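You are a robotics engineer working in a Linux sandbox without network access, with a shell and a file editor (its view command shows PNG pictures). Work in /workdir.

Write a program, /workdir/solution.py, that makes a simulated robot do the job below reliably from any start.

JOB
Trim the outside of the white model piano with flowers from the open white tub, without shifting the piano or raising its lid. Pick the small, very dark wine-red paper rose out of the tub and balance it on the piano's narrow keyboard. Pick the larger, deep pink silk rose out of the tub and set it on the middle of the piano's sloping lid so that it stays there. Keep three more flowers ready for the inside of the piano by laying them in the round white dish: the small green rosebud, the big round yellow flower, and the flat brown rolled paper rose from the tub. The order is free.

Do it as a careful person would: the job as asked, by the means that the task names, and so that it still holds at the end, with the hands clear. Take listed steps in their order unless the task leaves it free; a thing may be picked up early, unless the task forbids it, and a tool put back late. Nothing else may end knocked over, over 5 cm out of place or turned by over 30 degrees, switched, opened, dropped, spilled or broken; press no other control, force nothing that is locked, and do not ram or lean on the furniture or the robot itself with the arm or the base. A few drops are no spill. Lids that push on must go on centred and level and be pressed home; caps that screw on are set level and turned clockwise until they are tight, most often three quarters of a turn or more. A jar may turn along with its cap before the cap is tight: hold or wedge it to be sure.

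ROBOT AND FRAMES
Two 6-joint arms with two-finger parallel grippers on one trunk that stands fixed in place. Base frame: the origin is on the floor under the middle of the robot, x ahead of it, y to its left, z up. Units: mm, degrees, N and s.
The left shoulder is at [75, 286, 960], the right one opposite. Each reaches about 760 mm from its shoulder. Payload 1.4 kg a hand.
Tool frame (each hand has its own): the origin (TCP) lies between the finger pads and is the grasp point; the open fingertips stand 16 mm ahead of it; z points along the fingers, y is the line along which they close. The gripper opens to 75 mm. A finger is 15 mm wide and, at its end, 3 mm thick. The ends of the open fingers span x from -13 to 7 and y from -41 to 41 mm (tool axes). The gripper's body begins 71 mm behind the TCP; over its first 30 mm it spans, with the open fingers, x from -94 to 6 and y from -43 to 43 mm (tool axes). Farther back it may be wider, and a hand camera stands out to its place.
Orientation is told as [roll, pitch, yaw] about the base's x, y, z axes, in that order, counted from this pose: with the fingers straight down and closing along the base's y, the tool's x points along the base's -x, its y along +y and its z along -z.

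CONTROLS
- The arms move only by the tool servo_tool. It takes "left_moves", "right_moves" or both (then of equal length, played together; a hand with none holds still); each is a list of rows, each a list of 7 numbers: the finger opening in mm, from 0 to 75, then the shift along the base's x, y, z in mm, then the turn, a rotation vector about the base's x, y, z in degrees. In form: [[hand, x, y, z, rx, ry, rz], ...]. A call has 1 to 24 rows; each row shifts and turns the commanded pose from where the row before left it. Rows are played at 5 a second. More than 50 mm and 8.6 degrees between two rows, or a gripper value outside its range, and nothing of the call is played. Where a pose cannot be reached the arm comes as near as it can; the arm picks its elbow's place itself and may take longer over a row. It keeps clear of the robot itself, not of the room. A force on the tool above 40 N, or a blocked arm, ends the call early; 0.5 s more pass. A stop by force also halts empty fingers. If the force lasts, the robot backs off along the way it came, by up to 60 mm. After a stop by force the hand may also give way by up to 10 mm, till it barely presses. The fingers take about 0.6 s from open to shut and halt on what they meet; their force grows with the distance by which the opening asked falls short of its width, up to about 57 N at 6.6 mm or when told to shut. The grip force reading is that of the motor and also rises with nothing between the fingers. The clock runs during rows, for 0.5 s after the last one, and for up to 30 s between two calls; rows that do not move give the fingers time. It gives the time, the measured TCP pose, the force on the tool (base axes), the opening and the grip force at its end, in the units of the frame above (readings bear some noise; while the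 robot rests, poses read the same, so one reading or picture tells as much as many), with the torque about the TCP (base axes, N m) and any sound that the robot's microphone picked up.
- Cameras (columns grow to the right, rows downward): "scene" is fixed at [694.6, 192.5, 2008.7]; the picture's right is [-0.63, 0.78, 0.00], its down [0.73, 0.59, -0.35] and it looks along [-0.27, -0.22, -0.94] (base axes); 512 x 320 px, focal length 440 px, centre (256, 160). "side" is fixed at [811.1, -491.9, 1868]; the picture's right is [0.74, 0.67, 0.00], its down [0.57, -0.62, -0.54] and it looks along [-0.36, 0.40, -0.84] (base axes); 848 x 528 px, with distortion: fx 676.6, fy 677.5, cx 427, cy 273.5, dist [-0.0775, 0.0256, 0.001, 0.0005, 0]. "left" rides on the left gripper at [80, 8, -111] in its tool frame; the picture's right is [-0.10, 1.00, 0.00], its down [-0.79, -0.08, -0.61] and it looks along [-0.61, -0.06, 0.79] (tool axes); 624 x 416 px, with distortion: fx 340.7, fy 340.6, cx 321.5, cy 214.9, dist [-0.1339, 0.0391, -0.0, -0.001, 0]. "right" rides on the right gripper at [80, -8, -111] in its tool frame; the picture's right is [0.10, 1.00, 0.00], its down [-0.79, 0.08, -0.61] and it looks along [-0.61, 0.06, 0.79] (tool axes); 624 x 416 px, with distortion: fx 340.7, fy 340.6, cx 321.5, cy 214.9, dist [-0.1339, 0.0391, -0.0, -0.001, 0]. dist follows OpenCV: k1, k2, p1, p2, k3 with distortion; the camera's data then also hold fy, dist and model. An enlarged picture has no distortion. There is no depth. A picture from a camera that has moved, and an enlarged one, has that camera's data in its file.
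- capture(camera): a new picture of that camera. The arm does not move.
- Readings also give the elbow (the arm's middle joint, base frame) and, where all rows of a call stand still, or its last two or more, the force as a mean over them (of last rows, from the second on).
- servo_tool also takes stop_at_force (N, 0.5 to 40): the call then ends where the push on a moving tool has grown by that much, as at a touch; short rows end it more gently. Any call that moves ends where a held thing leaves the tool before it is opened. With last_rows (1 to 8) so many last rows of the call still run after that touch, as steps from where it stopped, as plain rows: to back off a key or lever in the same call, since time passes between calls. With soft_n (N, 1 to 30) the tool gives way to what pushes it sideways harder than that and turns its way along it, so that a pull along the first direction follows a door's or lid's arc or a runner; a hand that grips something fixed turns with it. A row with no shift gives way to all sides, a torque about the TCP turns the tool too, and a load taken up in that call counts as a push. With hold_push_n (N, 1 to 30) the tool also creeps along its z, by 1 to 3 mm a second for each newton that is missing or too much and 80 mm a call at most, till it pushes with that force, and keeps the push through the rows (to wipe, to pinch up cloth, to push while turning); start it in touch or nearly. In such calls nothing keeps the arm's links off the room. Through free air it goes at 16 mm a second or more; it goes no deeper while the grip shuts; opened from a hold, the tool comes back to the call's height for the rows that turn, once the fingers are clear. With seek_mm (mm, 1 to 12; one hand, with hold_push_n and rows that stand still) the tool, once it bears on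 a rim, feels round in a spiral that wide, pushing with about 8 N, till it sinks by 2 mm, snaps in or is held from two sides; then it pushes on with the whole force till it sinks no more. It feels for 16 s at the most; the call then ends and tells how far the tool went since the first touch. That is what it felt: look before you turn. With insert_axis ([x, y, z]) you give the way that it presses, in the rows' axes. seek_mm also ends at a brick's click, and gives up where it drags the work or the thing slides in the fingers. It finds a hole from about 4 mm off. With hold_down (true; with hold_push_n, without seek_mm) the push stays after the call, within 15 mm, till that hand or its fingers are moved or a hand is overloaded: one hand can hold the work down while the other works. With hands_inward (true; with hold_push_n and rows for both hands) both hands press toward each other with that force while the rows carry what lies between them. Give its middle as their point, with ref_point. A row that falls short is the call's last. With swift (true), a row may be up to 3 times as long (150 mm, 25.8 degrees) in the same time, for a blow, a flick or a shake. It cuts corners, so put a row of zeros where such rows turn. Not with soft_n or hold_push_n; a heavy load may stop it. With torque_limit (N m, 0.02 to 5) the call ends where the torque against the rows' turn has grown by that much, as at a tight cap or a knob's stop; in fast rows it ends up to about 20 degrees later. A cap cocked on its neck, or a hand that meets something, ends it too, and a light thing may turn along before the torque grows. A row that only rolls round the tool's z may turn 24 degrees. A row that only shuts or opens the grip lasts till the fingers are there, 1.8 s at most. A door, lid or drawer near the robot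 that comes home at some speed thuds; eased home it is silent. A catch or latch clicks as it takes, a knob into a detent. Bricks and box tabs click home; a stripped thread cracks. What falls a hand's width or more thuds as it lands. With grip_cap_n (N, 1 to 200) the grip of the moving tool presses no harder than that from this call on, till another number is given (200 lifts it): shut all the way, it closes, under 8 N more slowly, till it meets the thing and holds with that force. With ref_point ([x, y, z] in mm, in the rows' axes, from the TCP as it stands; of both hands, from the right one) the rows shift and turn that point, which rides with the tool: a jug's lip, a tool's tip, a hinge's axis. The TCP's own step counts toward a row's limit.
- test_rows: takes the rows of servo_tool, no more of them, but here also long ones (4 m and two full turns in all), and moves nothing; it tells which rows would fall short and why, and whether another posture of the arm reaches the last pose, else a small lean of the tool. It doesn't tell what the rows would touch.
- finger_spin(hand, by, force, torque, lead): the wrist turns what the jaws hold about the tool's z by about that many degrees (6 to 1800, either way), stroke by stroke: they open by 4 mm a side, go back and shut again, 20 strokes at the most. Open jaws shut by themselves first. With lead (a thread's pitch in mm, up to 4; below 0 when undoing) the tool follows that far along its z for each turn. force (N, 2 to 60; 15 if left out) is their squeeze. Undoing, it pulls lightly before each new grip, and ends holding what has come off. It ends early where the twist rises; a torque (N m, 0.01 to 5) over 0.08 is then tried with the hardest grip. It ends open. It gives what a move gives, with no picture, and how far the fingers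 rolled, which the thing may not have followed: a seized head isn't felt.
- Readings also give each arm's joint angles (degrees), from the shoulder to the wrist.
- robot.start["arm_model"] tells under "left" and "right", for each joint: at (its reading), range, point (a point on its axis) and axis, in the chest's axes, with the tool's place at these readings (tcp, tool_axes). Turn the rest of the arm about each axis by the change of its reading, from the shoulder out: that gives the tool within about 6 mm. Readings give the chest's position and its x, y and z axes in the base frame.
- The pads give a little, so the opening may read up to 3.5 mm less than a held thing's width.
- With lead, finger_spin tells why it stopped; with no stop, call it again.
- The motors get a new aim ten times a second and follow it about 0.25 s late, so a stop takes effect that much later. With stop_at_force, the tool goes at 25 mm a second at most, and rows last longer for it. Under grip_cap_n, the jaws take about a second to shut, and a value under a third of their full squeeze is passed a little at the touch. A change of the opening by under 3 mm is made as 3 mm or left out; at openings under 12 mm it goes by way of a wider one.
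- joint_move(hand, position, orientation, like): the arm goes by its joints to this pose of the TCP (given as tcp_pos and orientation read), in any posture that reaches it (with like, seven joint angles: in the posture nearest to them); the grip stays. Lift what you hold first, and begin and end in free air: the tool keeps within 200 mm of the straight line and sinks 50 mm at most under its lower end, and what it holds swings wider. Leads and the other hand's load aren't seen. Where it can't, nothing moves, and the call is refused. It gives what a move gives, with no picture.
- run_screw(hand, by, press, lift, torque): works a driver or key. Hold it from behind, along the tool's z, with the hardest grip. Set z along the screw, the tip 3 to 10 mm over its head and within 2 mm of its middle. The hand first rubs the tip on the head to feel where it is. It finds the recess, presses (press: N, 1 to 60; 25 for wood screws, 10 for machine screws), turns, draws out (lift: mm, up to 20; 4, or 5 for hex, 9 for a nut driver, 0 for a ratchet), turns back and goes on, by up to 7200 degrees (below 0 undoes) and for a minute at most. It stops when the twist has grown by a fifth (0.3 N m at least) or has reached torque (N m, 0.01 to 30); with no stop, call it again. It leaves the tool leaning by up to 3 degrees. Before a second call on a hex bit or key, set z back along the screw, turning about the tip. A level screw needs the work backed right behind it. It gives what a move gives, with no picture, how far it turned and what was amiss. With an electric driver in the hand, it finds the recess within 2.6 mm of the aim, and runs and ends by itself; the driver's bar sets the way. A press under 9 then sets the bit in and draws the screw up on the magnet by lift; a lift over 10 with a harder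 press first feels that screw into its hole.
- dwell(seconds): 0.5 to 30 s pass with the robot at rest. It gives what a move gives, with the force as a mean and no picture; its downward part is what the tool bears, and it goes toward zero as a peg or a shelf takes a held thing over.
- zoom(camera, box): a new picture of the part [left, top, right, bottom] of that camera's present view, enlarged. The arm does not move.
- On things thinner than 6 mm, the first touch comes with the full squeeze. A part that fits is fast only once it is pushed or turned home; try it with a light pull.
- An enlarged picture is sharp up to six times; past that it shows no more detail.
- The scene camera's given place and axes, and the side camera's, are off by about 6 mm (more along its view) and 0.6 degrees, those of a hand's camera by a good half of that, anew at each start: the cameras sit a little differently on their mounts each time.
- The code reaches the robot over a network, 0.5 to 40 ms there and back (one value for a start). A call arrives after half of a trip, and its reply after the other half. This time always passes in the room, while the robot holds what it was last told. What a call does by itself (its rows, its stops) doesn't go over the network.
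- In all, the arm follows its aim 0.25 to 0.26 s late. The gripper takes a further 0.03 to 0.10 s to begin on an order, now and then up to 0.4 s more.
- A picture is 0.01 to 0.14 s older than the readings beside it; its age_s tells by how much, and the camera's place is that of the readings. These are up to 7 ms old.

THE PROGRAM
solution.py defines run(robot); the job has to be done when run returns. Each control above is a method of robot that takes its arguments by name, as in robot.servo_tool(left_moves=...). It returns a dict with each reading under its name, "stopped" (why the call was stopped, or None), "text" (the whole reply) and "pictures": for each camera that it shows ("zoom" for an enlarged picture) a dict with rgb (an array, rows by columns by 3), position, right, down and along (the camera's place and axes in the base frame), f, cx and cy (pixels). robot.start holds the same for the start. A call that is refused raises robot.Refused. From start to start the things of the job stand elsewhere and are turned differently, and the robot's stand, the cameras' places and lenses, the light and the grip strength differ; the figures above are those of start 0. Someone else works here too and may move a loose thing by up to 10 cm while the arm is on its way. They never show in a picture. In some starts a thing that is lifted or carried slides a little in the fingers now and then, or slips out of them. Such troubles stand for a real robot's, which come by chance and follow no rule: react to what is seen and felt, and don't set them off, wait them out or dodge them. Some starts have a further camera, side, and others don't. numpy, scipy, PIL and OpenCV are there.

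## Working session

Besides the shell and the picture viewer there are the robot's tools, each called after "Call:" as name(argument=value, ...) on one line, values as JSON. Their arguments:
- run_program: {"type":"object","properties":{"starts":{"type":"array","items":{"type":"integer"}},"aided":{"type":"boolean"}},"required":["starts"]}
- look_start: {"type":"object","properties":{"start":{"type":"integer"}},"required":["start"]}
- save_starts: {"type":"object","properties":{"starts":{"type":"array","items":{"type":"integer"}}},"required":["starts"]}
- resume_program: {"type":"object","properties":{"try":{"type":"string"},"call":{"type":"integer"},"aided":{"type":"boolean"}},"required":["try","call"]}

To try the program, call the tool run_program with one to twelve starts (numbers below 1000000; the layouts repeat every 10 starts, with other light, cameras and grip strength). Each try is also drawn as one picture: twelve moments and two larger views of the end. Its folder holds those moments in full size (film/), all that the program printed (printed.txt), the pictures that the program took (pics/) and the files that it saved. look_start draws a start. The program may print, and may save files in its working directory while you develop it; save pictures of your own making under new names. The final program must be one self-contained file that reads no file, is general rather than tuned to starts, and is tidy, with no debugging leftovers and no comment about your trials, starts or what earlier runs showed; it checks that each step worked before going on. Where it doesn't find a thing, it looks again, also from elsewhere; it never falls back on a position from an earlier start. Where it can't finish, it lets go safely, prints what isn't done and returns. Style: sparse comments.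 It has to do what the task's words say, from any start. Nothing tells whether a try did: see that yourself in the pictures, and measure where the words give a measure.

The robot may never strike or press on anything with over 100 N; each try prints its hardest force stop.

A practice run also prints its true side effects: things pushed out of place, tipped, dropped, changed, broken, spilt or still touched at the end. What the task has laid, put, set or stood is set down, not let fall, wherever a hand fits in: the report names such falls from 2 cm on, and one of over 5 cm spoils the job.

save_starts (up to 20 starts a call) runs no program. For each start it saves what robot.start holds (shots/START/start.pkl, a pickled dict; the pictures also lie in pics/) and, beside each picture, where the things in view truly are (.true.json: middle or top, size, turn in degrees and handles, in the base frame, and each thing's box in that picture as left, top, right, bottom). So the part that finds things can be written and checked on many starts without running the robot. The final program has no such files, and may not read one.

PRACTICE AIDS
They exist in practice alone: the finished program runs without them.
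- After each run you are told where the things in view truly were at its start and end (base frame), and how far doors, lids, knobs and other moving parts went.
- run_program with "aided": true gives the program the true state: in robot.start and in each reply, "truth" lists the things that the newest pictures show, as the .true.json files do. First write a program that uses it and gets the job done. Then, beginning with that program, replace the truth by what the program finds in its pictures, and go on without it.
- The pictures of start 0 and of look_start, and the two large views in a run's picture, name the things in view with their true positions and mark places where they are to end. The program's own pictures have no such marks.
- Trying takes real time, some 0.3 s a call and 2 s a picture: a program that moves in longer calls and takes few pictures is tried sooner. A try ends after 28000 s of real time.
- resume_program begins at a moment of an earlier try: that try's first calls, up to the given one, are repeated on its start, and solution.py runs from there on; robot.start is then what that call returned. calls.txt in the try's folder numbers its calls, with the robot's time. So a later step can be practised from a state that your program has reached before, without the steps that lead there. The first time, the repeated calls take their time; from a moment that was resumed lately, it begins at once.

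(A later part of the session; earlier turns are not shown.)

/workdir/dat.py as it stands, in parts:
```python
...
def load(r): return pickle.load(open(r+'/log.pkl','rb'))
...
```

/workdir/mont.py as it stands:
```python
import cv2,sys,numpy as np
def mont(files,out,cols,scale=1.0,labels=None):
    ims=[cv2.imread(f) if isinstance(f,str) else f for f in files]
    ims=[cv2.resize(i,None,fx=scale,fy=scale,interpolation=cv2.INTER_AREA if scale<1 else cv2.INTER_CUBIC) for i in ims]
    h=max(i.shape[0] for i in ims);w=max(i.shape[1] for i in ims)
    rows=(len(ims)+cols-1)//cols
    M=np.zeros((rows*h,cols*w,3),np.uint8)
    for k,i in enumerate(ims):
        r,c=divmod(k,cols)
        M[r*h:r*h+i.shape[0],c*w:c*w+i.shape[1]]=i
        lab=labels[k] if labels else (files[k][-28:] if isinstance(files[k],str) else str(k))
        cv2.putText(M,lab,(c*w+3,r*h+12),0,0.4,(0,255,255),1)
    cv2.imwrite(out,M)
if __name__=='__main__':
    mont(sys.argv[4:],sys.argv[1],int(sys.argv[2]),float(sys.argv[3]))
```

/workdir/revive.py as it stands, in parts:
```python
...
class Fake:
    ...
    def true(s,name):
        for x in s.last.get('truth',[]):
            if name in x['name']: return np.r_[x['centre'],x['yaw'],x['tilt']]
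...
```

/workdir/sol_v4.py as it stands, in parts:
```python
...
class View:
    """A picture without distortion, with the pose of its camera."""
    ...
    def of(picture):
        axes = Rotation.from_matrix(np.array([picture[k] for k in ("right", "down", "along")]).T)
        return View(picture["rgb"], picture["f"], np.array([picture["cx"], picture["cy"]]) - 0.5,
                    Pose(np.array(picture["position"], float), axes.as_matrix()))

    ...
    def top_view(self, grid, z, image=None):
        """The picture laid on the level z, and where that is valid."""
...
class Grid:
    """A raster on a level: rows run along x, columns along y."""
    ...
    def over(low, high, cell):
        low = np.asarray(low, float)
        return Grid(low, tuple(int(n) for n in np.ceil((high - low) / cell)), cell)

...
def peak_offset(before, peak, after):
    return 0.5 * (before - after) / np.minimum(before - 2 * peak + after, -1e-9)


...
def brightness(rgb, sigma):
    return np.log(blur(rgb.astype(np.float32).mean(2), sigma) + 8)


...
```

View /workdir/v/a.png

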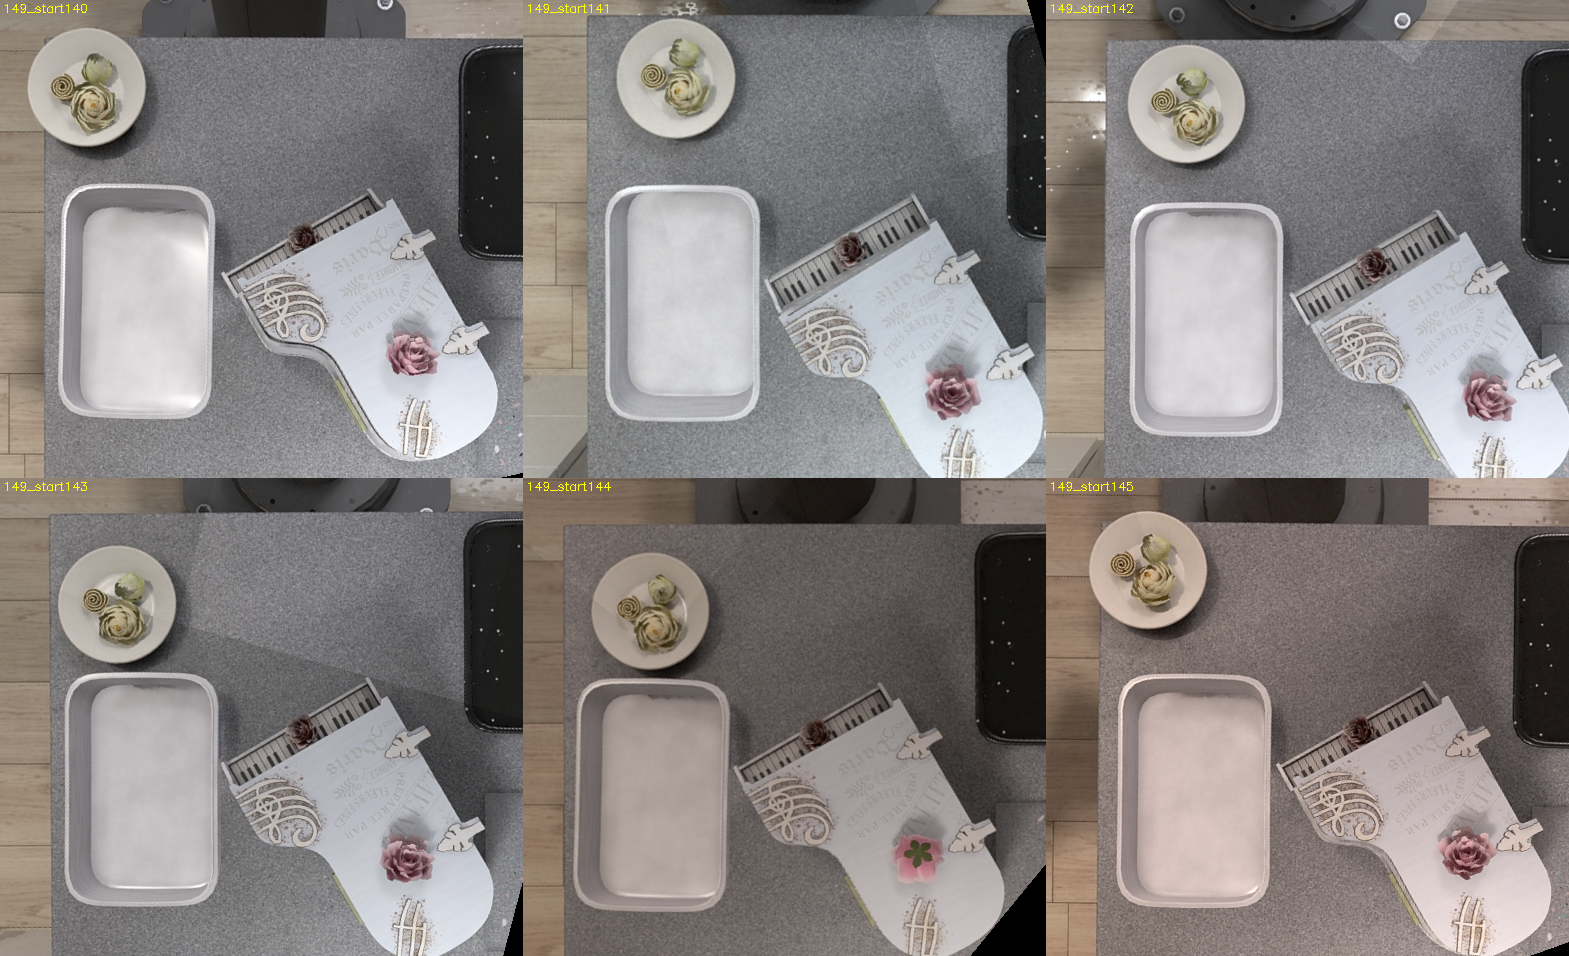

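View /workdir/v/b.png

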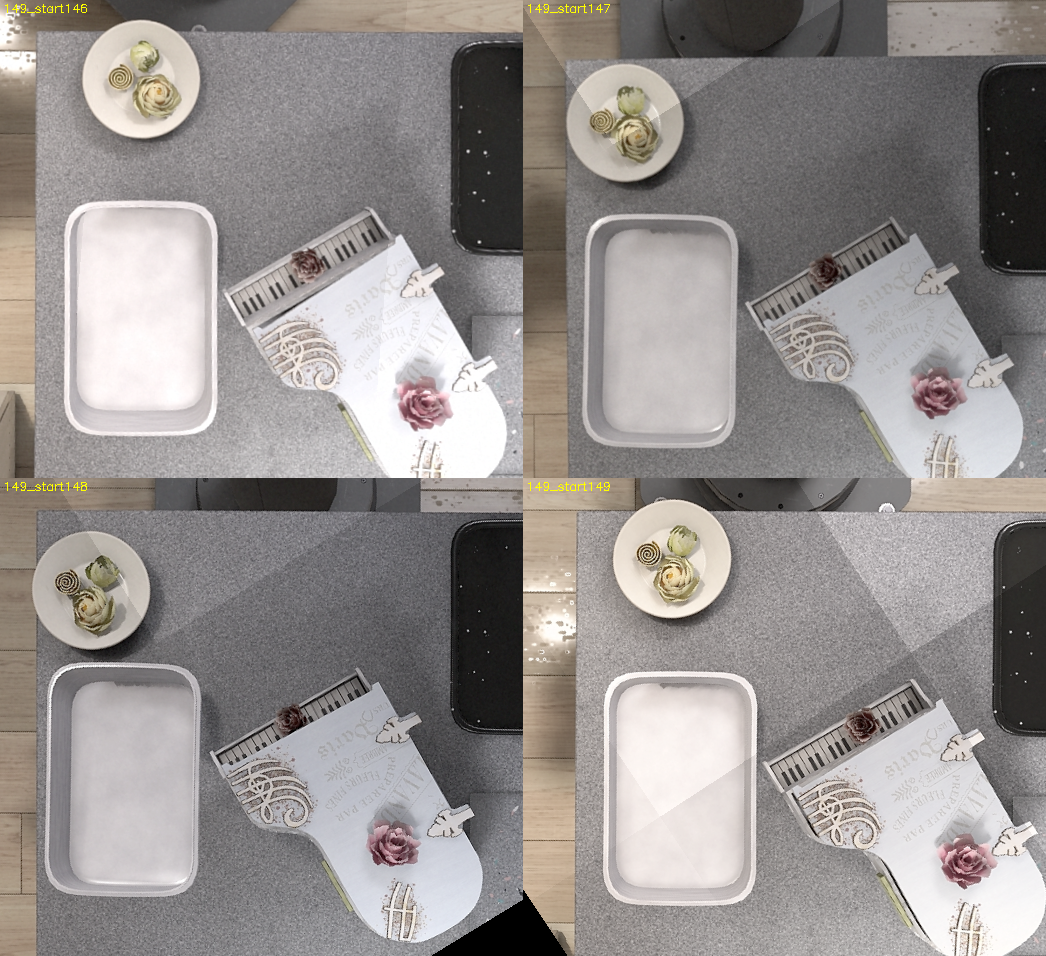

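View /workdir/runs/149_start144/film.png

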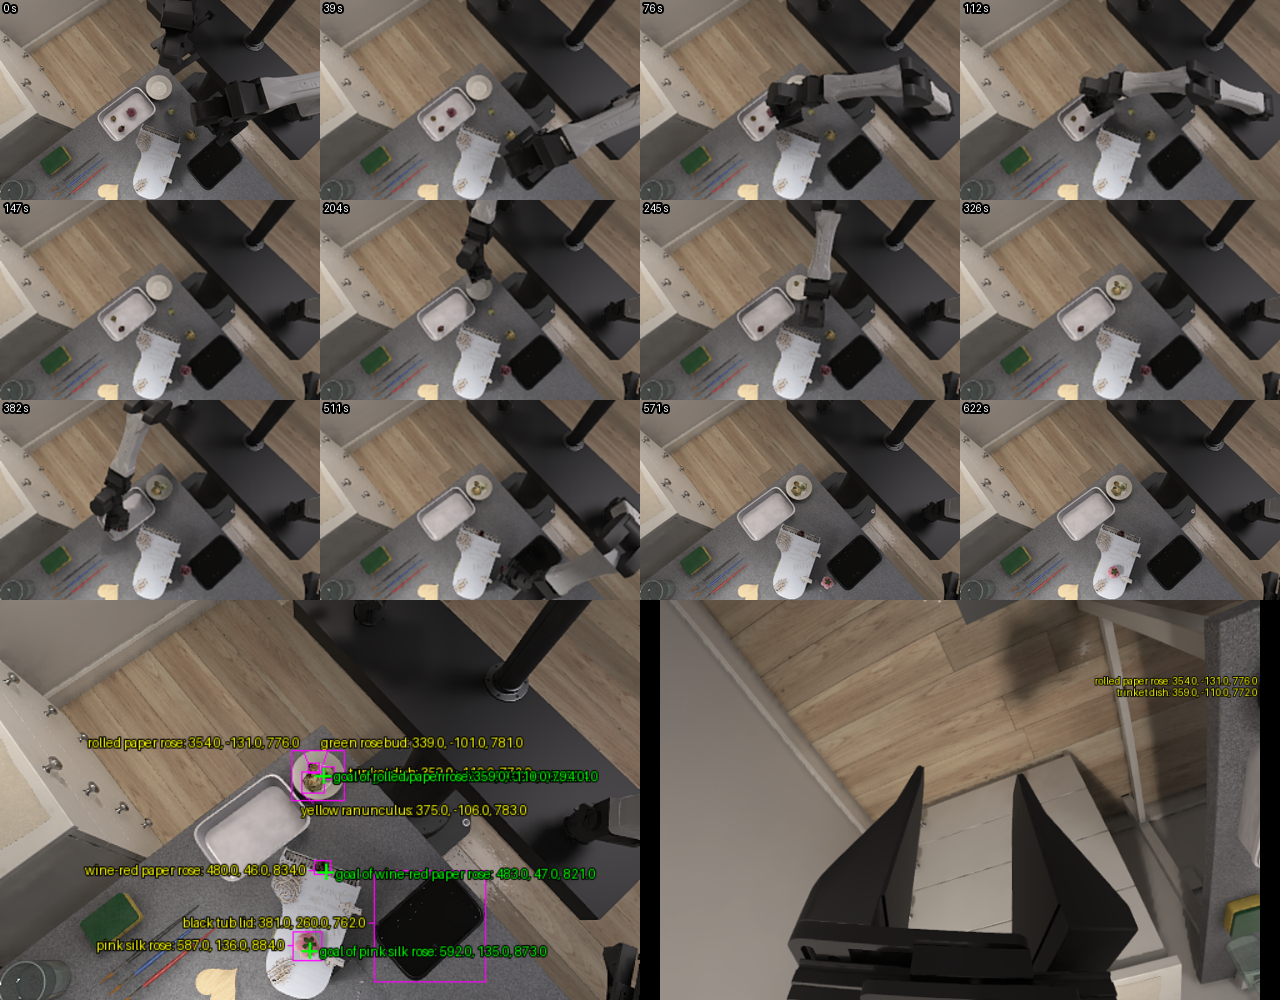

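```bash
cd /workdir; ls shots | head -30 | tr '\n' ' '; echo; python - <<'E'
import json,glob
for n in (0,5,9):
    fs=glob.glob(f'shots/{n}/**/*scene*.true.json',recursive=True)
    if not fs: print(n,'none'); continue
    j=json.load(open(fs[0]))
    L=j if isinstance(j,list) else j.get('things',j)
    for t in L:
        if 'piano' in str(t.get('name')): print(n,{k:v for k,v in t.items() if k in('name','middle','top','turn','size')})
E
grep -c . runs/149_start149/calls.txt; tail -3 runs/149_start149/calls.txt
```

```text
0 1 10 11 12 127 13 14 15 16 17 18 19 2 20 21 22 23 24 25 26 27 28 29 3 30 31 32 33 34 
0 {'name': 'piano keyboard', 'top': [483.0, 47.0, 821.0], 'size': [140.0, 26.0]}
0 {'name': 'piano lid top', 'top': [592.0, 135.0, 873.0], 'size': [80.0, 70.0]}
0 {'name': 'piano lid'}
0 {'name': 'model piano', 'size': [155.0, 235.0, 97.0]}
5 {'name': 'piano keyboard', 'top': [483.0, 97.0, 821.0], 'size': [140.0, 26.0]}
5 {'name': 'piano lid top', 'top': [592.0, 185.0, 873.0], 'size': [80.0, 70.0]}
5 {'name': 'piano lid'}
5 {'name': 'model piano', 'size': [155.0, 235.0, 97.0]}
9 {'name': 'piano keyboard', 'top': [483.0, -3.0, 821.0], 'size': [140.0, 26.0]}
9 {'name': 'piano lid top', 'top': [592.0, 85.0, 873.0], 'size': [80.0, 70.0]}
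9 {'name': 'piano lid'}
9 {'name': 'model piano', 'size': [155.0, 235.0, 97.0]}
428
426 557.6 s zoom
427 557.6 s zoom
428 557.7 s zoom
```

```bash
cd /workdir; cat > psh.py <<'E'
import sys,glob,json,cv2,numpy as np
import importlib.util
spec=importlib.util.spec_from_file_location('s','sol_v4.py');S=importlib.util.module_from_spec(spec);sys.modules['s']=S;spec.loader.exec_module(S)
for r in sorted(glob.glob(f'runs/{sys.argv[1]}*')):
    fs=sorted(glob.glob(r+'/pics/*_zoom.png'),key=lambda f:int(f.split('/')[-1].split('_')[0]))
    J=[json.load(open(f[:-4]+'.json')) for f in fs]
    groups=[];prev=False
    for f,j in zip(fs,J):
        sc=j['position'][2]>1500
        if sc and not prev: groups.append([])
        if sc: groups[-1].append((f,j))
        prev=sc
    n=int(r.split('start')[-1])%10
    sh=np.array({1:(-50,0),5:(0,50),7:(0,50),9:(0,-50)}.get(n,(0,0)))
    g=S.Grid.over(np.array([505,5])+sh,np.array([570,70])+sh,0.25)
    ims=[]
    for G in groups[1:]:
        best=None
        for f,j in G:
            j=dict(j);j['rgb']=cv2.imread(f)
            im,v=S.View.of(j).top_view(g,885)
            if best is None or v.mean()>best[0]: best=(v.mean(),im,v,f)
        L=S.brightness(best[1],1.5)-S.brightness(best[1],10)
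        ims.append((L*cv2.erode(np.uint8(best[2]),np.ones((41,41))),best[3]))
    out=[]
    for L,f in ims[1:]:
        s=cv2.matchTemplate(L,ims[0][0][20:-20,20:-20],cv2.TM_CCOEFF_NORMED);u,v=np.unravel_index(s.argmax(),s.shape)
        out.append(f"{f.split('/')[-1].split('_')[0]}:({(u-20+S.peak_offset(*s[u-1:u+2,v]))*.25:.1f},{(v-20+S.peak_offset(*s[u,v-1:v+2]))*.25:.1f})")
    print(r[5:],' '.join(out))
E
python psh.py 148; python psh.py 149
```

```text
148_start130 140:(0.0,-0.0) 184:(0.0,-0.0) 228:(0.0,-0.0) 356:(-0.0,-0.0)
148_start131 129:(0.0,0.0) 167:(-0.0,0.0) 207:(0.0,-0.0) 339:(-0.0,0.0)
148_start132 133:(0.0,-0.0) 176:(0.0,-0.0) 223:(0.0,-0.0) 262:(0.0,-0.0) 306:(0.0,-0.0) 437:(0.0,-0.0)
148_start133 139:(-0.0,-0.0) 181:(-0.0,0.0) 231:(-0.0,0.0) 380:(-0.0,-0.0)
148_start134 138:(-0.0,-0.0) 181:(-0.0,0.0) 224:(0.0,0.0) 359:(-0.0,-0.0)
148_start135 142:(0.0,-0.0) 184:(0.0,0.0) 226:(0.0,0.0) 366:(-0.8,0.2)
148_start136 144:(-0.0,-0.0) 184:(-0.0,-0.0) 226:(-0.0,0.0) 357:(-0.0,0.0)
148_start137 140:(0.0,-0.0) 183:(0.0,-0.0) 230:(-0.0,0.0) 370:(-0.0,-0.0)
148_start138 111:(-0.0,-0.0) 154:(-0.0,0.0) 197:(0.0,0.0) 241:(-0.0,0.0) 384:(-0.0,-0.0)
148_start139 149:(-0.0,-0.0) 191:(-0.0,-0.0) 234:(-0.0,-0.0) 377:(-0.0,-0.0)
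149_start140 147:(0.0,-0.0) 188:(-0.0,-0.0) 231:(0.0,0.0) 364:(0.0,-0.0)
149_start141 146:(-0.0,-0.0) 187:(-0.0,0.0) 230:(0.0,0.0) 348:(-0.0,-0.0)
149_start142 146:(0.0,-0.0) 192:(0.0,-0.0) 239:(-0.0,0.0) 381:(-0.0,-0.0)
149_start143 112:(-0.0,0.0) 156:(-0.0,0.0) 197:(0.0,0.0) 239:(0.0,-0.0) 388:(-0.0,0.0)
149_start144 105:(0.0,-0.0) 134:(-0.0,-0.0) 177:(0.0,-0.0) 220:(-0.0,-0.0) 264:(-0.0,-0.0) 417:(0.0,-0.0) 451:(-0.0,0.0) 483:(-0.0,0.0) 525:(0.0,0.0)
149_start145 121:(0.0,-0.0) 178:(0.0,-0.0) 224:(0.0,-0.0) 268:(0.0,-0.0) 446:(0.0,-0.0)
149_start146 144:(-0.0,-0.0) 184:(0.0,0.0) 226:(0.0,0.0) 368:(-0.0,-0.0)
149_start147 144:(0.0,-0.0) 188:(-0.0,-0.0) 230:(-0.0,-0.0) 367:(-0.0,0.0)
149_start148 129:(0.0,-0.0) 150:(0.0,-0.0) 171:(0.0,-0.0) 212:(0.0,-0.0) 255:(0.0,-0.0) 304:(0.0,-0.0) 447:(0.0,-0.0)
149_start149 112:(-0.0,0.0) 144:(-0.0,0.0) 186:(-0.0,0.0) 227:(-0.0,0.0) 271:(-0.0,0.0) 418:(0.0,-0.0) 459:(-0.2,-0.5)
```

```bash
cd /workdir; cat > seq.py <<'E'
import sys,glob,json,cv2,numpy as np
from mont import mont
r,lo,hi=sys.argv[1],int(sys.argv[2]),int(sys.argv[3])
fs=sorted(glob.glob(r+'/pics/*_zoom.png'),key=lambda f:int(f.split('/')[-1].split('_')[0]))
ims=[];labs=[]
for f in fs:
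    n=int(f.split('/')[-1].split('_')[0])
    if lo<=n<=hi and json.load(open(f[:-4]+'.json'))['position'][2]<1500:
        im=cv2.resize(cv2.imread(f),(390,260));ims.append(np.uint8(255*(im/255.)**0.7));labs.append(str(n))
mont(ims,sys.argv[4],4,1.0,labs)
E
python seq.py runs/149_start149 418 459 v/a.png; python seq.py runs/148_start135 226 366 v/b.png
```

```text
(no output)
```

View /workdir/v/a.png

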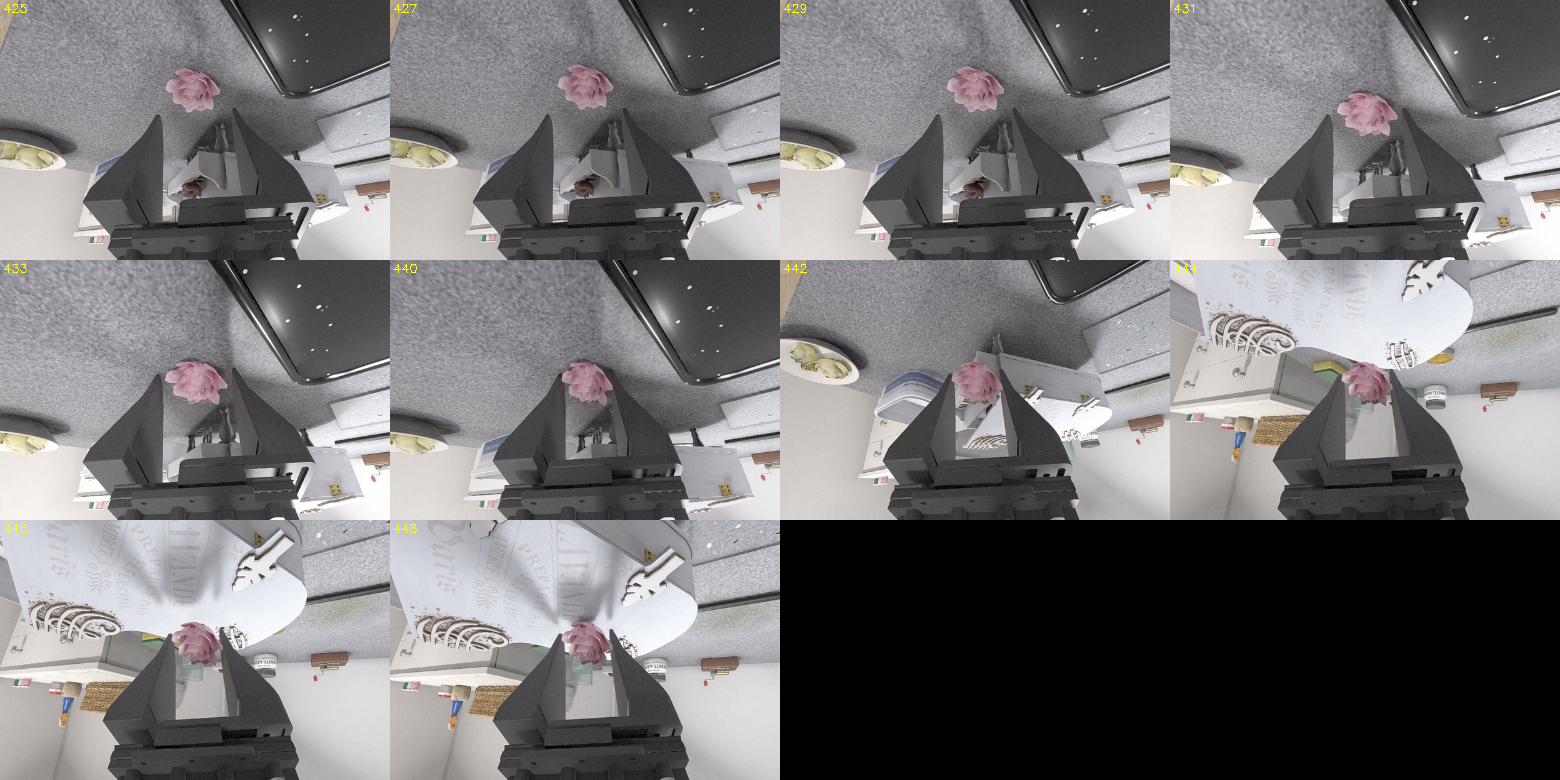

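View /workdir/v/b.png

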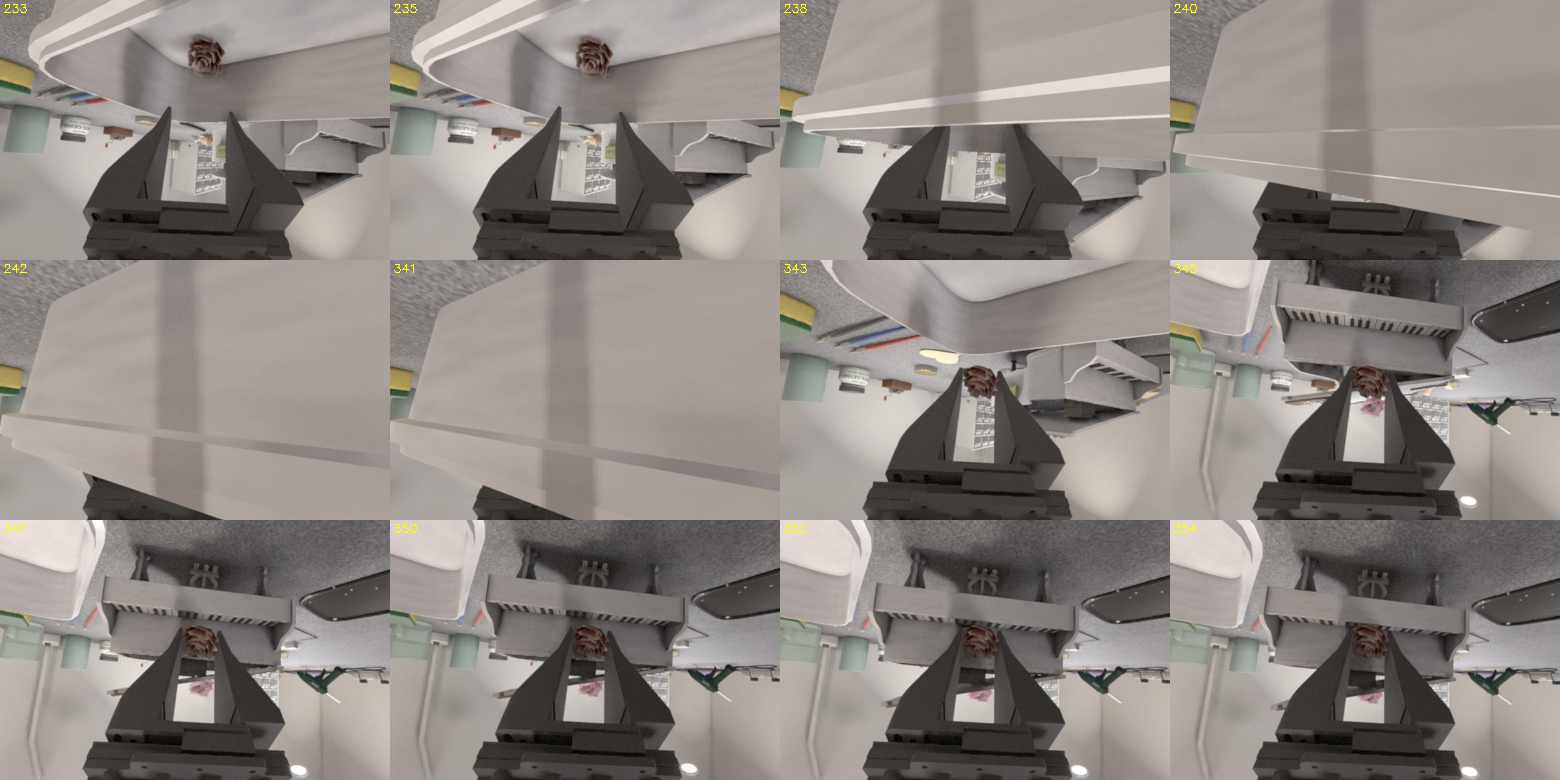

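Call:
run_program(starts=[150,151,152,153,154,155,156,157,158,159])

```text
start 150: the program ran to its end; ended at 436 s after 352 calls; force stops 0; side effects: none; picture: runs/150_start150/film.png
truly, at the start (base frame, mm): wine-red paper rose middle [584.0, -74.0, 775.0], turned -90.0 degrees; piano keyboard top [483.0, 47.0, 821.0], turned -60.0 degrees; pink silk rose middle [510.0, -100.0, 778.0], turned -90.0 degrees; piano lid top top [592.0, 135.0, 873.0], turned -60.0 degrees; green rosebud middle [377.0, 18.0, 773.0], turned -36.0 degrees; trinket dish middle [329.0, -153.0, 772.0], turned -173.0 degrees; yellow ranunculus middle [309.0, 85.0, 775.0], turned -179.0 degrees; rolled paper rose middle [584.0, -127.0, 771.0], turned -90.0 degrees; tall support block middle [520.0, 68.0, 853.0], turned -60.0 degrees; black tub lid middle [380.0, 260.0, 762.0], turned -90.0 degrees; piano lid middle [564.0, 113.0, 873.0], turned to 11.9 degrees (shut 12.0, open 96.0); model piano middle [570.0, 100.0, 808.0], turned -60.0 degrees; flower tub middle [530.0, -100.0, 789.0], turned -90.0 degrees; tall support block middle [625.0, 129.0, 853.0], turned -60.0 degrees; glass mixing mat middle [613.0, 318.0, 762.0], turned -90.0 degrees
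truly, at the end (base frame, mm): wine-red paper rose middle [480.0, 45.0, 834.0], turned -115.0 degrees; piano keyboard top [483.0, 47.0, 821.0], turned -60.0 degrees; pink silk rose middle [582.0, 136.0, 887.0], turned -109.0 degrees; piano lid top top [592.0, 135.0, 873.0], turned -60.0 degrees; green rosebud middle [311.0, -142.0, 781.0], turned -109.0 degrees; trinket dish middle [329.0, -153.0, 772.0], turned -173.0 degrees; yellow ranunculus middle [346.0, -150.0, 783.0], turned 143.0 degrees; rolled paper rose middle [324.0, -173.0, 776.0], turned -13.0 degrees; wooden plaque middle [350.0, 600.0, 766.0], turned -90.0 degrees; black tub lid middle [380.0, 260.0, 762.0], turned -90.0 degrees; wooden craft stick middle [350.0, 700.0, 761.0], turned -90.0 degrees; sanding block middle [350.0, 800.0, 776.0], turned -90.0 degrees
truly, parts that move: piano lid turns from 12 (shut) to 96 (open) degrees: 11.9 at the start, 11.9 to 11.9 on the way, 11.9 at the end
all five flowers are in place

start 151: the program ran to its end; ended at 438 s after 353 calls; force stops 0; side effects: none; picture: runs/150_start151/film.png
truly, at the start (base frame, mm): wine-red paper rose middle [534.0, -74.0, 775.0], turned -90.0 degrees; piano keyboard top [433.0, 47.0, 821.0], turned -60.0 degrees; pink silk rose middle [460.0, -100.0, 778.0], turned -90.0 degrees; piano lid top top [542.0, 135.0, 873.0], turned -60.0 degrees; green rosebud middle [316.0, -2.0, 773.0], turned 45.0 degrees; trinket dish middle [280.0, -111.0, 772.0], turned -118.0 degrees; yellow ranunculus middle [304.0, 116.0, 775.0], turned 32.0 degrees; rolled paper rose middle [534.0, -127.0, 771.0], turned -90.0 degrees; tall support block middle [470.0, 68.0, 853.0], turned -60.0 degrees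; piano lid middle [514.0, 113.0, 873.0], turned to 11.9 degrees (shut 12.0, open 96.0); flower tub middle [480.0, -100.0, 789.0], turned -90.0 degrees; black tub lid middle [330.0, 260.0, 762.0], turned -90.0 degrees; model piano middle [520.0, 100.0, 808.0], turned -60.0 degrees; tall support block middle [575.0, 129.0, 853.0], turned -60.0 degrees; glass mixing mat middle [563.0, 318.0, 762.0], turned -90.0 degrees
truly, at the end (base frame, mm): wine-red paper rose middle [430.0, 45.0, 834.0], turned -110.0 degrees; piano keyboard top [433.0, 47.0, 821.0], turned -60.0 degrees; pink silk rose middle [535.0, 135.0, 887.0], turned -63.0 degrees; piano lid top top [542.0, 135.0, 873.0], turned -60.0 degrees; green rosebud middle [254.0, -110.0, 781.0], turned -17.0 degrees; trinket dish middle [277.0, -114.0, 772.0], turned -116.0 degrees; yellow ranunculus middle [287.0, -106.0, 783.0], turned 7.0 degrees; rolled paper rose middle [277.0, -136.0, 776.0], turned -26.0 degrees; wooden plaque middle [300.0, 600.0, 766.0], turned -90.0 degrees; black tub lid middle [330.0, 260.0, 762.0], turned -90.0 degrees; wooden craft stick middle [300.0, 700.0, 761.0], turned -90.0 degrees; low spacer block middle [563.0, 451.0, 768.0], turned -97.0 degrees; sanding block middle [300.0, 800.0, 776.0], turned -90.0 degrees; glass mixing mat middle [563.0, 318.0, 762.0], turned -90.0 degrees
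truly, parts that move: piano lid turns from 12 (shut) to 96 (open) degrees: 11.9 at the start, 11.9 to 11.9 on the way, 11.9 at the end
the rolled paper rose was missed; looking again
all five flowers are in place

start 152: the program ran to its end; ended at 433 s after 343 calls; force stops 0; side effects: none; picture: runs/150_start152/film.png
truly, at the start (base frame, mm): wine-red paper rose middle [584.0, -74.0, 775.0], turned -90.0 degrees; piano keyboard top [483.0, 47.0, 821.0], turned -60.0 degrees; pink silk rose middle [510.0, -100.0, 778.0], turned -90.0 degrees; piano lid top top [592.0, 135.0, 873.0], turned -60.0 degrees; green rosebud middle [385.0, -13.0, 773.0], turned 98.0 degrees; trinket dish middle [334.0, -121.0, 772.0], turned -123.0 degrees; yellow ranunculus middle [355.0, 51.0, 775.0], turned 101.0 degrees; rolled paper rose middle [584.0, -127.0, 771.0], turned -90.0 degrees; tall support block middle [520.0, 68.0, 853.0], turned -60.0 degrees; flower tub middle [530.0, -100.0, 789.0], turned -90.0 degrees; black tub lid middle [380.0, 260.0, 762.0], turned -90.0 degrees; piano lid middle [564.0, 113.0, 873.0], turned to 11.9 degrees (shut 12.0, open 96.0); model piano middle [570.0, 100.0, 808.0], turned -60.0 degrees; tall support block middle [625.0, 129.0, 853.0], turned -60.0 degrees
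truly, at the end (base frame, mm): wine-red paper rose middle [481.0, 45.0, 834.0], turned -113.0 degrees; piano keyboard top [483.0, 47.0, 821.0], turned -60.0 degrees; pink silk rose middle [584.0, 134.0, 887.0], turned -66.0 degrees; piano lid top top [592.0, 135.0, 873.0], turned -60.0 degrees; green rosebud middle [311.0, -116.0, 781.0], turned 32.0 degrees; trinket dish middle [333.0, -123.0, 772.0], turned -122.0 degrees; yellow ranunculus middle [346.0, -114.0, 783.0], turned 34.0 degrees; rolled paper rose middle [329.0, -144.0, 776.0], turned -9.0 degrees; wooden plaque middle [350.0, 600.0, 766.0], turned -90.0 degrees; black tub lid middle [380.0, 260.0, 762.0], turned -90.0 degrees; wooden craft stick middle [350.0, 700.0, 761.0], turned -90.0 degrees; sanding block middle [350.0, 800.0, 776.0], turned -90.0 degrees; low spacer block middle [613.0, 451.0, 768.0], turned -97.0 degrees
truly, parts that move: piano lid turns from 12 (shut) to 96 (open) degrees: 11.9 at the start, 11.9 to 11.9 on the way, 11.9 at the end
all five flowers are in place

start 153: the program ran to its end; ended at 454 s after 354 calls; force stops 0; side effects: none; picture: runs/150_start153/film.png
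truly, at the start (base frame, mm): wine-red paper rose middle [584.0, -74.0, 775.0], turned -90.0 degrees; piano keyboard top [483.0, 47.0, 821.0], turned -60.0 degrees; pink silk rose middle [510.0, -100.0, 778.0], turned -90.0 degrees; piano lid top top [592.0, 135.0, 873.0], turned -60.0 degrees; green rosebud middle [382.0, 13.0, 773.0], turned 127.0 degrees; trinket dish middle [359.0, -128.0, 772.0], turned 2.0 degrees; yellow ranunculus middle [354.0, 131.0, 775.0], turned 149.0 degrees; rolled paper rose middle [584.0, -127.0, 771.0], turned -90.0 degrees; black tub lid middle [380.0, 260.0, 762.0], turned -90.0 degrees; tall support block middle [520.0, 68.0, 853.0], turned -60.0 degrees; piano lid middle [564.0, 113.0, 873.0], turned to 11.9 degrees (shut 12.0, open 96.0); flower tub middle [530.0, -100.0, 789.0], turned -90.0 degrees; model piano middle [570.0, 100.0, 808.0], turned -60.0 degrees; tall support block middle [625.0, 129.0, 853.0], turned -60.0 degrees; glass mixing mat middle [613.0, 318.0, 762.0], turned -90.0 degrees
truly, at the end (base frame, mm): wine-red paper rose middle [480.0, 47.0, 833.0], turned -115.0 degrees; piano keyboard top [483.0, 47.0, 821.0], turned -60.0 degrees; pink silk rose middle [584.0, 132.0, 887.0], turned -65.0 degrees; piano lid top top [592.0, 135.0, 873.0], turned -60.0 degrees; green rosebud middle [339.0, -121.0, 781.0], turned 56.0 degrees; trinket dish middle [361.0, -127.0, 772.0], turned 3.0 degrees; yellow ranunculus middle [373.0, -121.0, 783.0], turned 115.0 degrees; rolled paper rose middle [353.0, -149.0, 776.0], turned -8.0 degrees; wooden plaque middle [350.0, 600.0, 766.0], turned -90.0 degrees; black tub lid middle [380.0, 260.0, 762.0], turned -90.0 degrees; wooden craft stick middle [350.0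, 700.0, 761.0], turned -90.0 degrees; sanding block middle [350.0, 800.0, 776.0], turned -90.0 degrees; low spacer block middle [613.0, 451.0, 768.0], turned -97.0 degrees
truly, parts that move: piano lid turns from 12 (shut) to 96 (open) degrees: 11.9 at the start, 11.9 to 11.9 on the way, 11.9 at the end
the green rosebud is no longer where it was; looking again
all five flowers are in place

start 154: the program ran to its end; ended at 455 s after 355 calls; force stops 0; side effects: none; picture: runs/150_start154/film.png
truly, at the start (base frame, mm): wine-red paper rose middle [584.0, -74.0, 775.0], turned -90.0 degrees; piano keyboard top [483.0, 47.0, 821.0], turned -60.0 degrees; pink silk rose middle [510.0, -100.0, 778.0], turned -90.0 degrees; piano lid top top [592.0, 135.0, 873.0], turned -60.0 degrees; green rosebud middle [384.0, 1.0, 773.0], turned -168.0 degrees; trinket dish middle [359.0, -110.0, 772.0], turned 179.0 degrees; yellow ranunculus middle [387.0, 122.0, 775.0], turned 103.0 degrees; rolled paper rose middle [584.0, -127.0, 771.0], turned -90.0 degrees; tall support block middle [520.0, 68.0, 853.0], turned -60.0 degrees; piano lid middle [564.0, 113.0, 873.0], turned to 11.9 degrees (shut 12.0, open 96.0); black tub lid middle [380.0, 260.0, 762.0], turned -90.0 degrees; model piano middle [570.0, 100.0, 808.0], turned -60.0 degrees; flower tub middle [530.0, -100.0, 789.0], turned -90.0 degrees; tall support block middle [625.0, 129.0, 853.0], turned -60.0 degrees; glass mixing mat middle [613.0, 318.0, 762.0], turned -90.0 degrees
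truly, at the end (base frame, mm): wine-red paper rose middle [479.0, 46.0, 833.0], turned -52.0 degrees; piano keyboard top [483.0, 47.0, 821.0], turned -60.0 degrees; pink silk rose middle [586.0, 133.0, 888.0], turned -68.0 degrees; piano lid top top [592.0, 135.0, 873.0], turned -60.0 degrees; green rosebud middle [338.0, -104.0, 781.0], turned 125.0 degrees; trinket dish middle [359.0, -110.0, 772.0], turned 179.0 degrees; yellow ranunculus middle [372.0, -107.0, 783.0], turned 123.0 degrees; rolled paper rose middle [354.0, -132.0, 776.0], turned -10.0 degrees; wooden plaque middle [350.0, 600.0, 766.0], turned -90.0 degrees; black tub lid middle [380.0, 260.0, 762.0], turned -90.0 degrees; wooden craft stick middle [350.0, 700.0, 761.0], turned -90.0 degrees; sanding block middle [350.0, 800.0, 776.0], turned -90.0 degrees; low spacer block middle [613.0, 451.0, 768.0], turned -97.0 degrees
truly, parts that move: piano lid turns from 12 (shut) to 96 (open) degrees: 11.9 at the start, 11.9 to 11.9 on the way, 11.9 at the end
the wine-red paper rose is no longer where it was; looking again
all five flowers are in place

start 155: the program ran to its end; ended at 454 s after 355 calls; force stops 0; side effects: none; picture: runs/150_start155/film.png
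truly, at the start (base frame, mm): wine-red paper rose middle [584.0, -24.0, 775.0], turned -90.0 degrees; piano keyboard top [483.0, 97.0, 821.0], turned -60.0 degrees; pink silk rose middle [510.0, -50.0, 778.0], turned -90.0 degrees; piano lid top top [592.0, 185.0, 873.0], turned -60.0 degrees; green rosebud middle [383.0, 61.0, 773.0], turned 60.0 degrees; trinket dish middle [324.0, -99.0, 772.0], turned -73.0 degrees; yellow ranunculus middle [299.0, 61.0, 775.0], turned -12.0 degrees; rolled paper rose middle [584.0, -77.0, 771.0], turned -90.0 degrees; tall support block middle [520.0, 118.0, 853.0], turned -60.0 degrees; piano lid middle [564.0, 163.0, 873.0], turned to 11.9 degrees (shut 12.0, open 96.0); black tub lid middle [380.0, 310.0, 762.0], turned -90.0 degrees; flower tub middle [530.0, -50.0, 789.0], turned -90.0 degrees; model piano middle [570.0, 150.0, 808.0], turned -60.0 degrees; tall support block middle [625.0, 179.0, 853.0], turned -60.0 degrees
truly, at the end (base frame, mm): wine-red paper rose middle [480.0, 96.0, 833.0], turned -114.0 degrees; piano keyboard top [483.0, 97.0, 821.0], turned -60.0 degrees; pink silk rose middle [585.0, 183.0, 887.0], turned -64.0 degrees; piano lid top top [592.0, 185.0, 873.0], turned -60.0 degrees; green rosebud middle [302.0, -92.0, 781.0], turned -7.0 degrees; trinket dish middle [324.0, -98.0, 772.0], turned -72.0 degrees; yellow ranunculus middle [337.0, -84.0, 783.0], turned -30.0 degrees; rolled paper rose middle [319.0, -116.0, 776.0], turned -86.0 degrees; black tub lid middle [380.0, 310.0, 762.0], turned -90.0 degrees; wooden plaque middle [350.0, 650.0, 766.0], turned -90.0 degrees; wooden craft stick middle [350.0, 750.0, 761.0], turned -90.0 degrees
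truly, parts that move: piano lid turns from 12 (shut) to 96 (open) degrees: 11.9 at the start, 11.9 to 11.9 on the way, 11.9 at the end
the rolled paper rose is no longer where it was; looking again
all five flowers are in place

start 156: the program ran to its end; ended at 516 s after 408 calls; force stops 0; side effects: none; picture: runs/150_start156/film.png
truly, at the start (base frame, mm): wine-red paper rose middle [584.0, -74.0, 775.0], turned -90.0 degrees; piano keyboard top [483.0, 47.0, 821.0], turned -60.0 degrees; pink silk rose middle [510.0, -100.0, 778.0], turned -90.0 degrees; piano lid top top [592.0, 135.0, 873.0], turned -60.0 degrees; green rosebud middle [364.0, 4.0, 773.0], turned -172.0 degrees; trinket dish middle [317.0, -99.0, 772.0], turned 79.0 degrees; yellow ranunculus middle [325.0, 89.0, 775.0], turned -108.0 degrees; rolled paper rose middle [584.0, -127.0, 771.0], turned -90.0 degrees; tall support block middle [520.0, 68.0, 853.0], turned -60.0 degrees; black tub lid middle [380.0, 260.0, 762.0], turned -90.0 degrees; piano lid middle [564.0, 113.0, 873.0], turned to 11.9 degrees (shut 12.0, open 96.0); model piano middle [570.0, 100.0, 808.0], turned -60.0 degrees; tall support block middle [625.0, 129.0, 853.0], turned -60.0 degrees; flower tub middle [530.0, -100.0, 789.0], turned -90.0 degrees; glass mixing mat middle [613.0, 318.0, 762.0], turned -90.0 degrees
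truly, at the end (base frame, mm): wine-red paper rose middle [480.0, 45.0, 834.0], turned -115.0 degrees; piano keyboard top [483.0, 47.0, 821.0], turned -60.0 degrees; pink silk rose middle [584.0, 134.0, 887.0], turned -126.0 degrees; piano lid top top [592.0, 135.0, 873.0], turned -60.0 degrees; green rosebud middle [291.0, -94.0, 781.0], turned 126.0 degrees; trinket dish middle [314.0, -99.0, 772.0], turned 82.0 degrees; yellow ranunculus middle [330.0, -85.0, 783.0], turned -124.0 degrees; rolled paper rose middle [315.0, -120.0, 776.0], turned -43.0 degrees; wooden plaque middle [350.0, 600.0, 766.0], turned -90.0 degrees; black tub lid middle [380.0, 260.0, 762.0], turned -90.0 degrees; wooden craft stick middle [350.0, 700.0, 761.0], turned -90.0 degrees; sanding block middle [350.0, 800.0, 776.0], turned -90.0 degrees; low spacer block middle [613.0, 451.0, 768.0], turned -97.0 degrees
truly, parts that move: piano lid turns from 12 (shut) to 96 (open) degrees: 11.9 at the start, 11.9 to 11.9 on the way, 11.9 at the end
the left arm was stopped in row 8 (left hand): the held thing left the tool; the commanded pose is now the measured one; looking again
the rolled paper rose is no longer where it was; looking again
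all five flowers are in place

start 157: the program ran to its end; ended at 421 s after 347 calls; force stops 0; side effects: none; picture: runs/150_start157/film.png
truly, at the start (base frame, mm): wine-red paper rose middle [584.0, -24.0, 775.0], turned -90.0 degrees; piano keyboard top [483.0, 97.0, 821.0], turned -60.0 degrees; pink silk rose middle [510.0, -50.0, 778.0], turned -90.0 degrees; piano lid top top [592.0, 185.0, 873.0], turned -60.0 degrees; green rosebud middle [394.0, 92.0, 773.0], turned -12.0 degrees; trinket dish middle [337.0, -88.0, 772.0], turned 72.0 degrees; yellow ranunculus middle [334.0, 27.0, 775.0], turned -157.0 degrees; rolled paper rose middle [584.0, -77.0, 771.0], turned -90.0 degrees; tall support block middle [520.0, 118.0, 853.0], turned -60.0 degrees; piano lid middle [564.0, 163.0, 873.0], turned to 11.9 degrees (shut 12.0, open 96.0); black tub lid middle [380.0, 310.0, 762.0], turned -90.0 degrees; flower tub middle [530.0, -50.0, 789.0], turned -90.0 degrees; model piano middle [570.0, 150.0, 808.0], turned -60.0 degrees; tall support block middle [625.0, 179.0, 853.0], turned -60.0 degrees
truly, at the end (base frame, mm): wine-red paper rose middle [480.0, 95.0, 834.0], turned -110.0 degrees; piano keyboard top [483.0, 97.0, 821.0], turned -60.0 degrees; pink silk rose middle [585.0, 181.0, 888.0], turned -79.0 degrees; piano lid top top [592.0, 185.0, 873.0], turned -60.0 degrees; green rosebud middle [317.0, -82.0, 781.0], turned -84.0 degrees; trinket dish middle [337.0, -88.0, 772.0], turned 71.0 degrees; yellow ranunculus middle [356.0, -85.0, 783.0], turned 169.0 degrees; rolled paper rose middle [333.0, -110.0, 776.0], turned -9.0 degrees; black tub lid middle [380.0, 310.0, 762.0], turned -90.0 degrees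; wooden plaque middle [350.0, 650.0, 766.0], turned -90.0 degrees; wooden craft stick middle [350.0, 750.0, 761.0], turned -90.0 degrees
truly, parts that move: piano lid turns from 12 (shut) to 96 (open) degrees: 11.9 at the start, 11.9 to 11.9 on the way, 11.9 at the end
all five flowers are in place

start 158: the program ran to its end; ended at 482 s after 364 calls; force stops 0; side effects: none; picture: runs/150_start158/film.png
truly, at the start (base frame, mm): wine-red paper rose middle [584.0, -74.0, 775.0], turned -90.0 degrees; piano keyboard top [483.0, 47.0, 821.0], turned -60.0 degrees; pink silk rose middle [510.0, -100.0, 778.0], turned -90.0 degrees; piano lid top top [592.0, 135.0, 873.0], turned -60.0 degrees; green rosebud middle [375.0, -30.0, 773.0], turned -69.0 degrees; trinket dish middle [354.0, -141.0, 772.0], turned 93.0 degrees; yellow ranunculus middle [336.0, 127.0, 775.0], turned 81.0 degrees; rolled paper rose middle [584.0, -127.0, 771.0], turned -90.0 degrees; tall support block middle [520.0, 68.0, 853.0], turned -60.0 degrees; piano lid middle [564.0, 113.0, 873.0], turned to 11.9 degrees (shut 12.0, open 96.0); black tub lid middle [380.0, 260.0, 762.0], turned -90.0 degrees; model piano middle [570.0, 100.0, 808.0], turned -60.0 degrees; flower tub middle [530.0, -100.0, 789.0], turned -90.0 degrees; tall support block middle [625.0, 129.0, 853.0], turned -60.0 degrees; glass mixing mat middle [613.0, 318.0, 762.0], turned -90.0 degrees
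truly, at the end (base frame, mm): wine-red paper rose middle [481.0, 43.0, 834.0], turned -112.0 degrees; piano keyboard top [483.0, 47.0, 821.0], turned -60.0 degrees; pink silk rose middle [589.0, 135.0, 887.0], turned 94.0 degrees; piano lid top top [592.0, 135.0, 873.0], turned -60.0 degrees; green rosebud middle [334.0, -133.0, 781.0], turned -145.0 degrees; trinket dish middle [354.0, -141.0, 772.0], turned 93.0 degrees; yellow ranunculus middle [363.0, -130.0, 783.0], turned 38.0 degrees; rolled paper rose middle [344.0, -164.0, 776.0], turned -8.0 degrees; wooden plaque middle [350.0, 600.0, 766.0], turned -90.0 degrees; black tub lid middle [380.0, 260.0, 762.0], turned -90.0 degrees; wooden craft stick middle [350.0, 700.0, 761.0], turned -90.0 degrees; sanding block middle [350.0, 800.0, 776.0], turned -90.0 degrees; low spacer block middle [613.0, 451.0, 768.0], turned -97.0 degrees
truly, parts that move: piano lid turns from 12 (shut) to 96 (open) degrees: 11.9 at the start, 11.9 to 11.9 on the way, 11.9 at the end
the left arm was stopped in row 3 (left hand): the held thing left the tool; the commanded pose is now the measured one; looking again
the yellow flower is no longer where it was; looking again
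the right arm was stopped in row 17 (right hand): the held thing left the tool; the commanded pose is now the measured one; looking again
all five flowers are in place

start 159: the program ran to its end; ended at 468 s after 373 calls; force stops 0; side effects: none; picture: runs/150_start159/film.png
truly, at the start (base frame, mm): wine-red paper rose middle [584.0, -124.0, 775.0], turned -90.0 degrees; piano keyboard top [483.0, -3.0, 821.0], turned -60.0 degrees; pink silk rose middle [510.0, -150.0, 778.0], turned -90.0 degrees; piano lid top top [592.0, 85.0, 873.0], turned -60.0 degrees; green rosebud middle [392.0, -55.0, 773.0], turned -53.0 degrees; trinket dish middle [319.0, -156.0, 772.0], turned -170.0 degrees; yellow ranunculus middle [306.0, 37.0, 775.0], turned 39.0 degrees; rolled paper rose middle [584.0, -177.0, 771.0], turned -90.0 degrees; tall support block middle [520.0, 18.0, 853.0], turned -60.0 degrees; black tub lid middle [380.0, 210.0, 762.0], turned -90.0 degrees; flower tub middle [530.0, -150.0, 789.0], turned -90.0 degrees; piano lid middle [564.0, 63.0, 873.0], turned to 11.9 degrees (shut 12.0, open 96.0); model piano middle [570.0, 50.0, 808.0], turned -60.0 degrees; tall support block middle [625.0, 79.0, 853.0], turned -60.0 degrees
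truly, at the end (base frame, mm): wine-red paper rose middle [480.0, -4.0, 834.0], turned -111.0 degrees; piano keyboard top [483.0, -3.0, 821.0], turned -60.0 degrees; pink silk rose middle [584.0, 83.0, 887.0], turned -97.0 degrees; piano lid top top [592.0, 85.0, 873.0], turned -60.0 degrees; green rosebud middle [299.0, -148.0, 781.0], turned -117.0 degrees; trinket dish middle [318.0, -156.0, 772.0], turned -169.0 degrees; yellow ranunculus middle [331.0, -145.0, 783.0], turned 25.0 degrees; rolled paper rose middle [312.0, -178.0, 776.0], turned 28.0 degrees; wooden plaque middle [350.0, 550.0, 766.0], turned -90.0 degrees; wooden craft stick middle [350.0, 650.0, 761.0], turned -90.0 degrees; black tub lid middle [380.0, 210.0, 762.0], turned -90.0 degrees; sanding block middle [350.0, 750.0, 776.0], turned -90.0 degrees; low spacer block middle [613.0, 401.0, 768.0], turned -97.0 degrees
truly, parts that move: piano lid turns from 12 (shut) to 96 (open) degrees: 11.9 at the start, 11.9 to 11.9 on the way, 11.9 at the end
the right arm was stopped in row 5 (right hand): the held thing left the tool; the commanded pose is now the measured one; looking again
all five flowers are in place
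```

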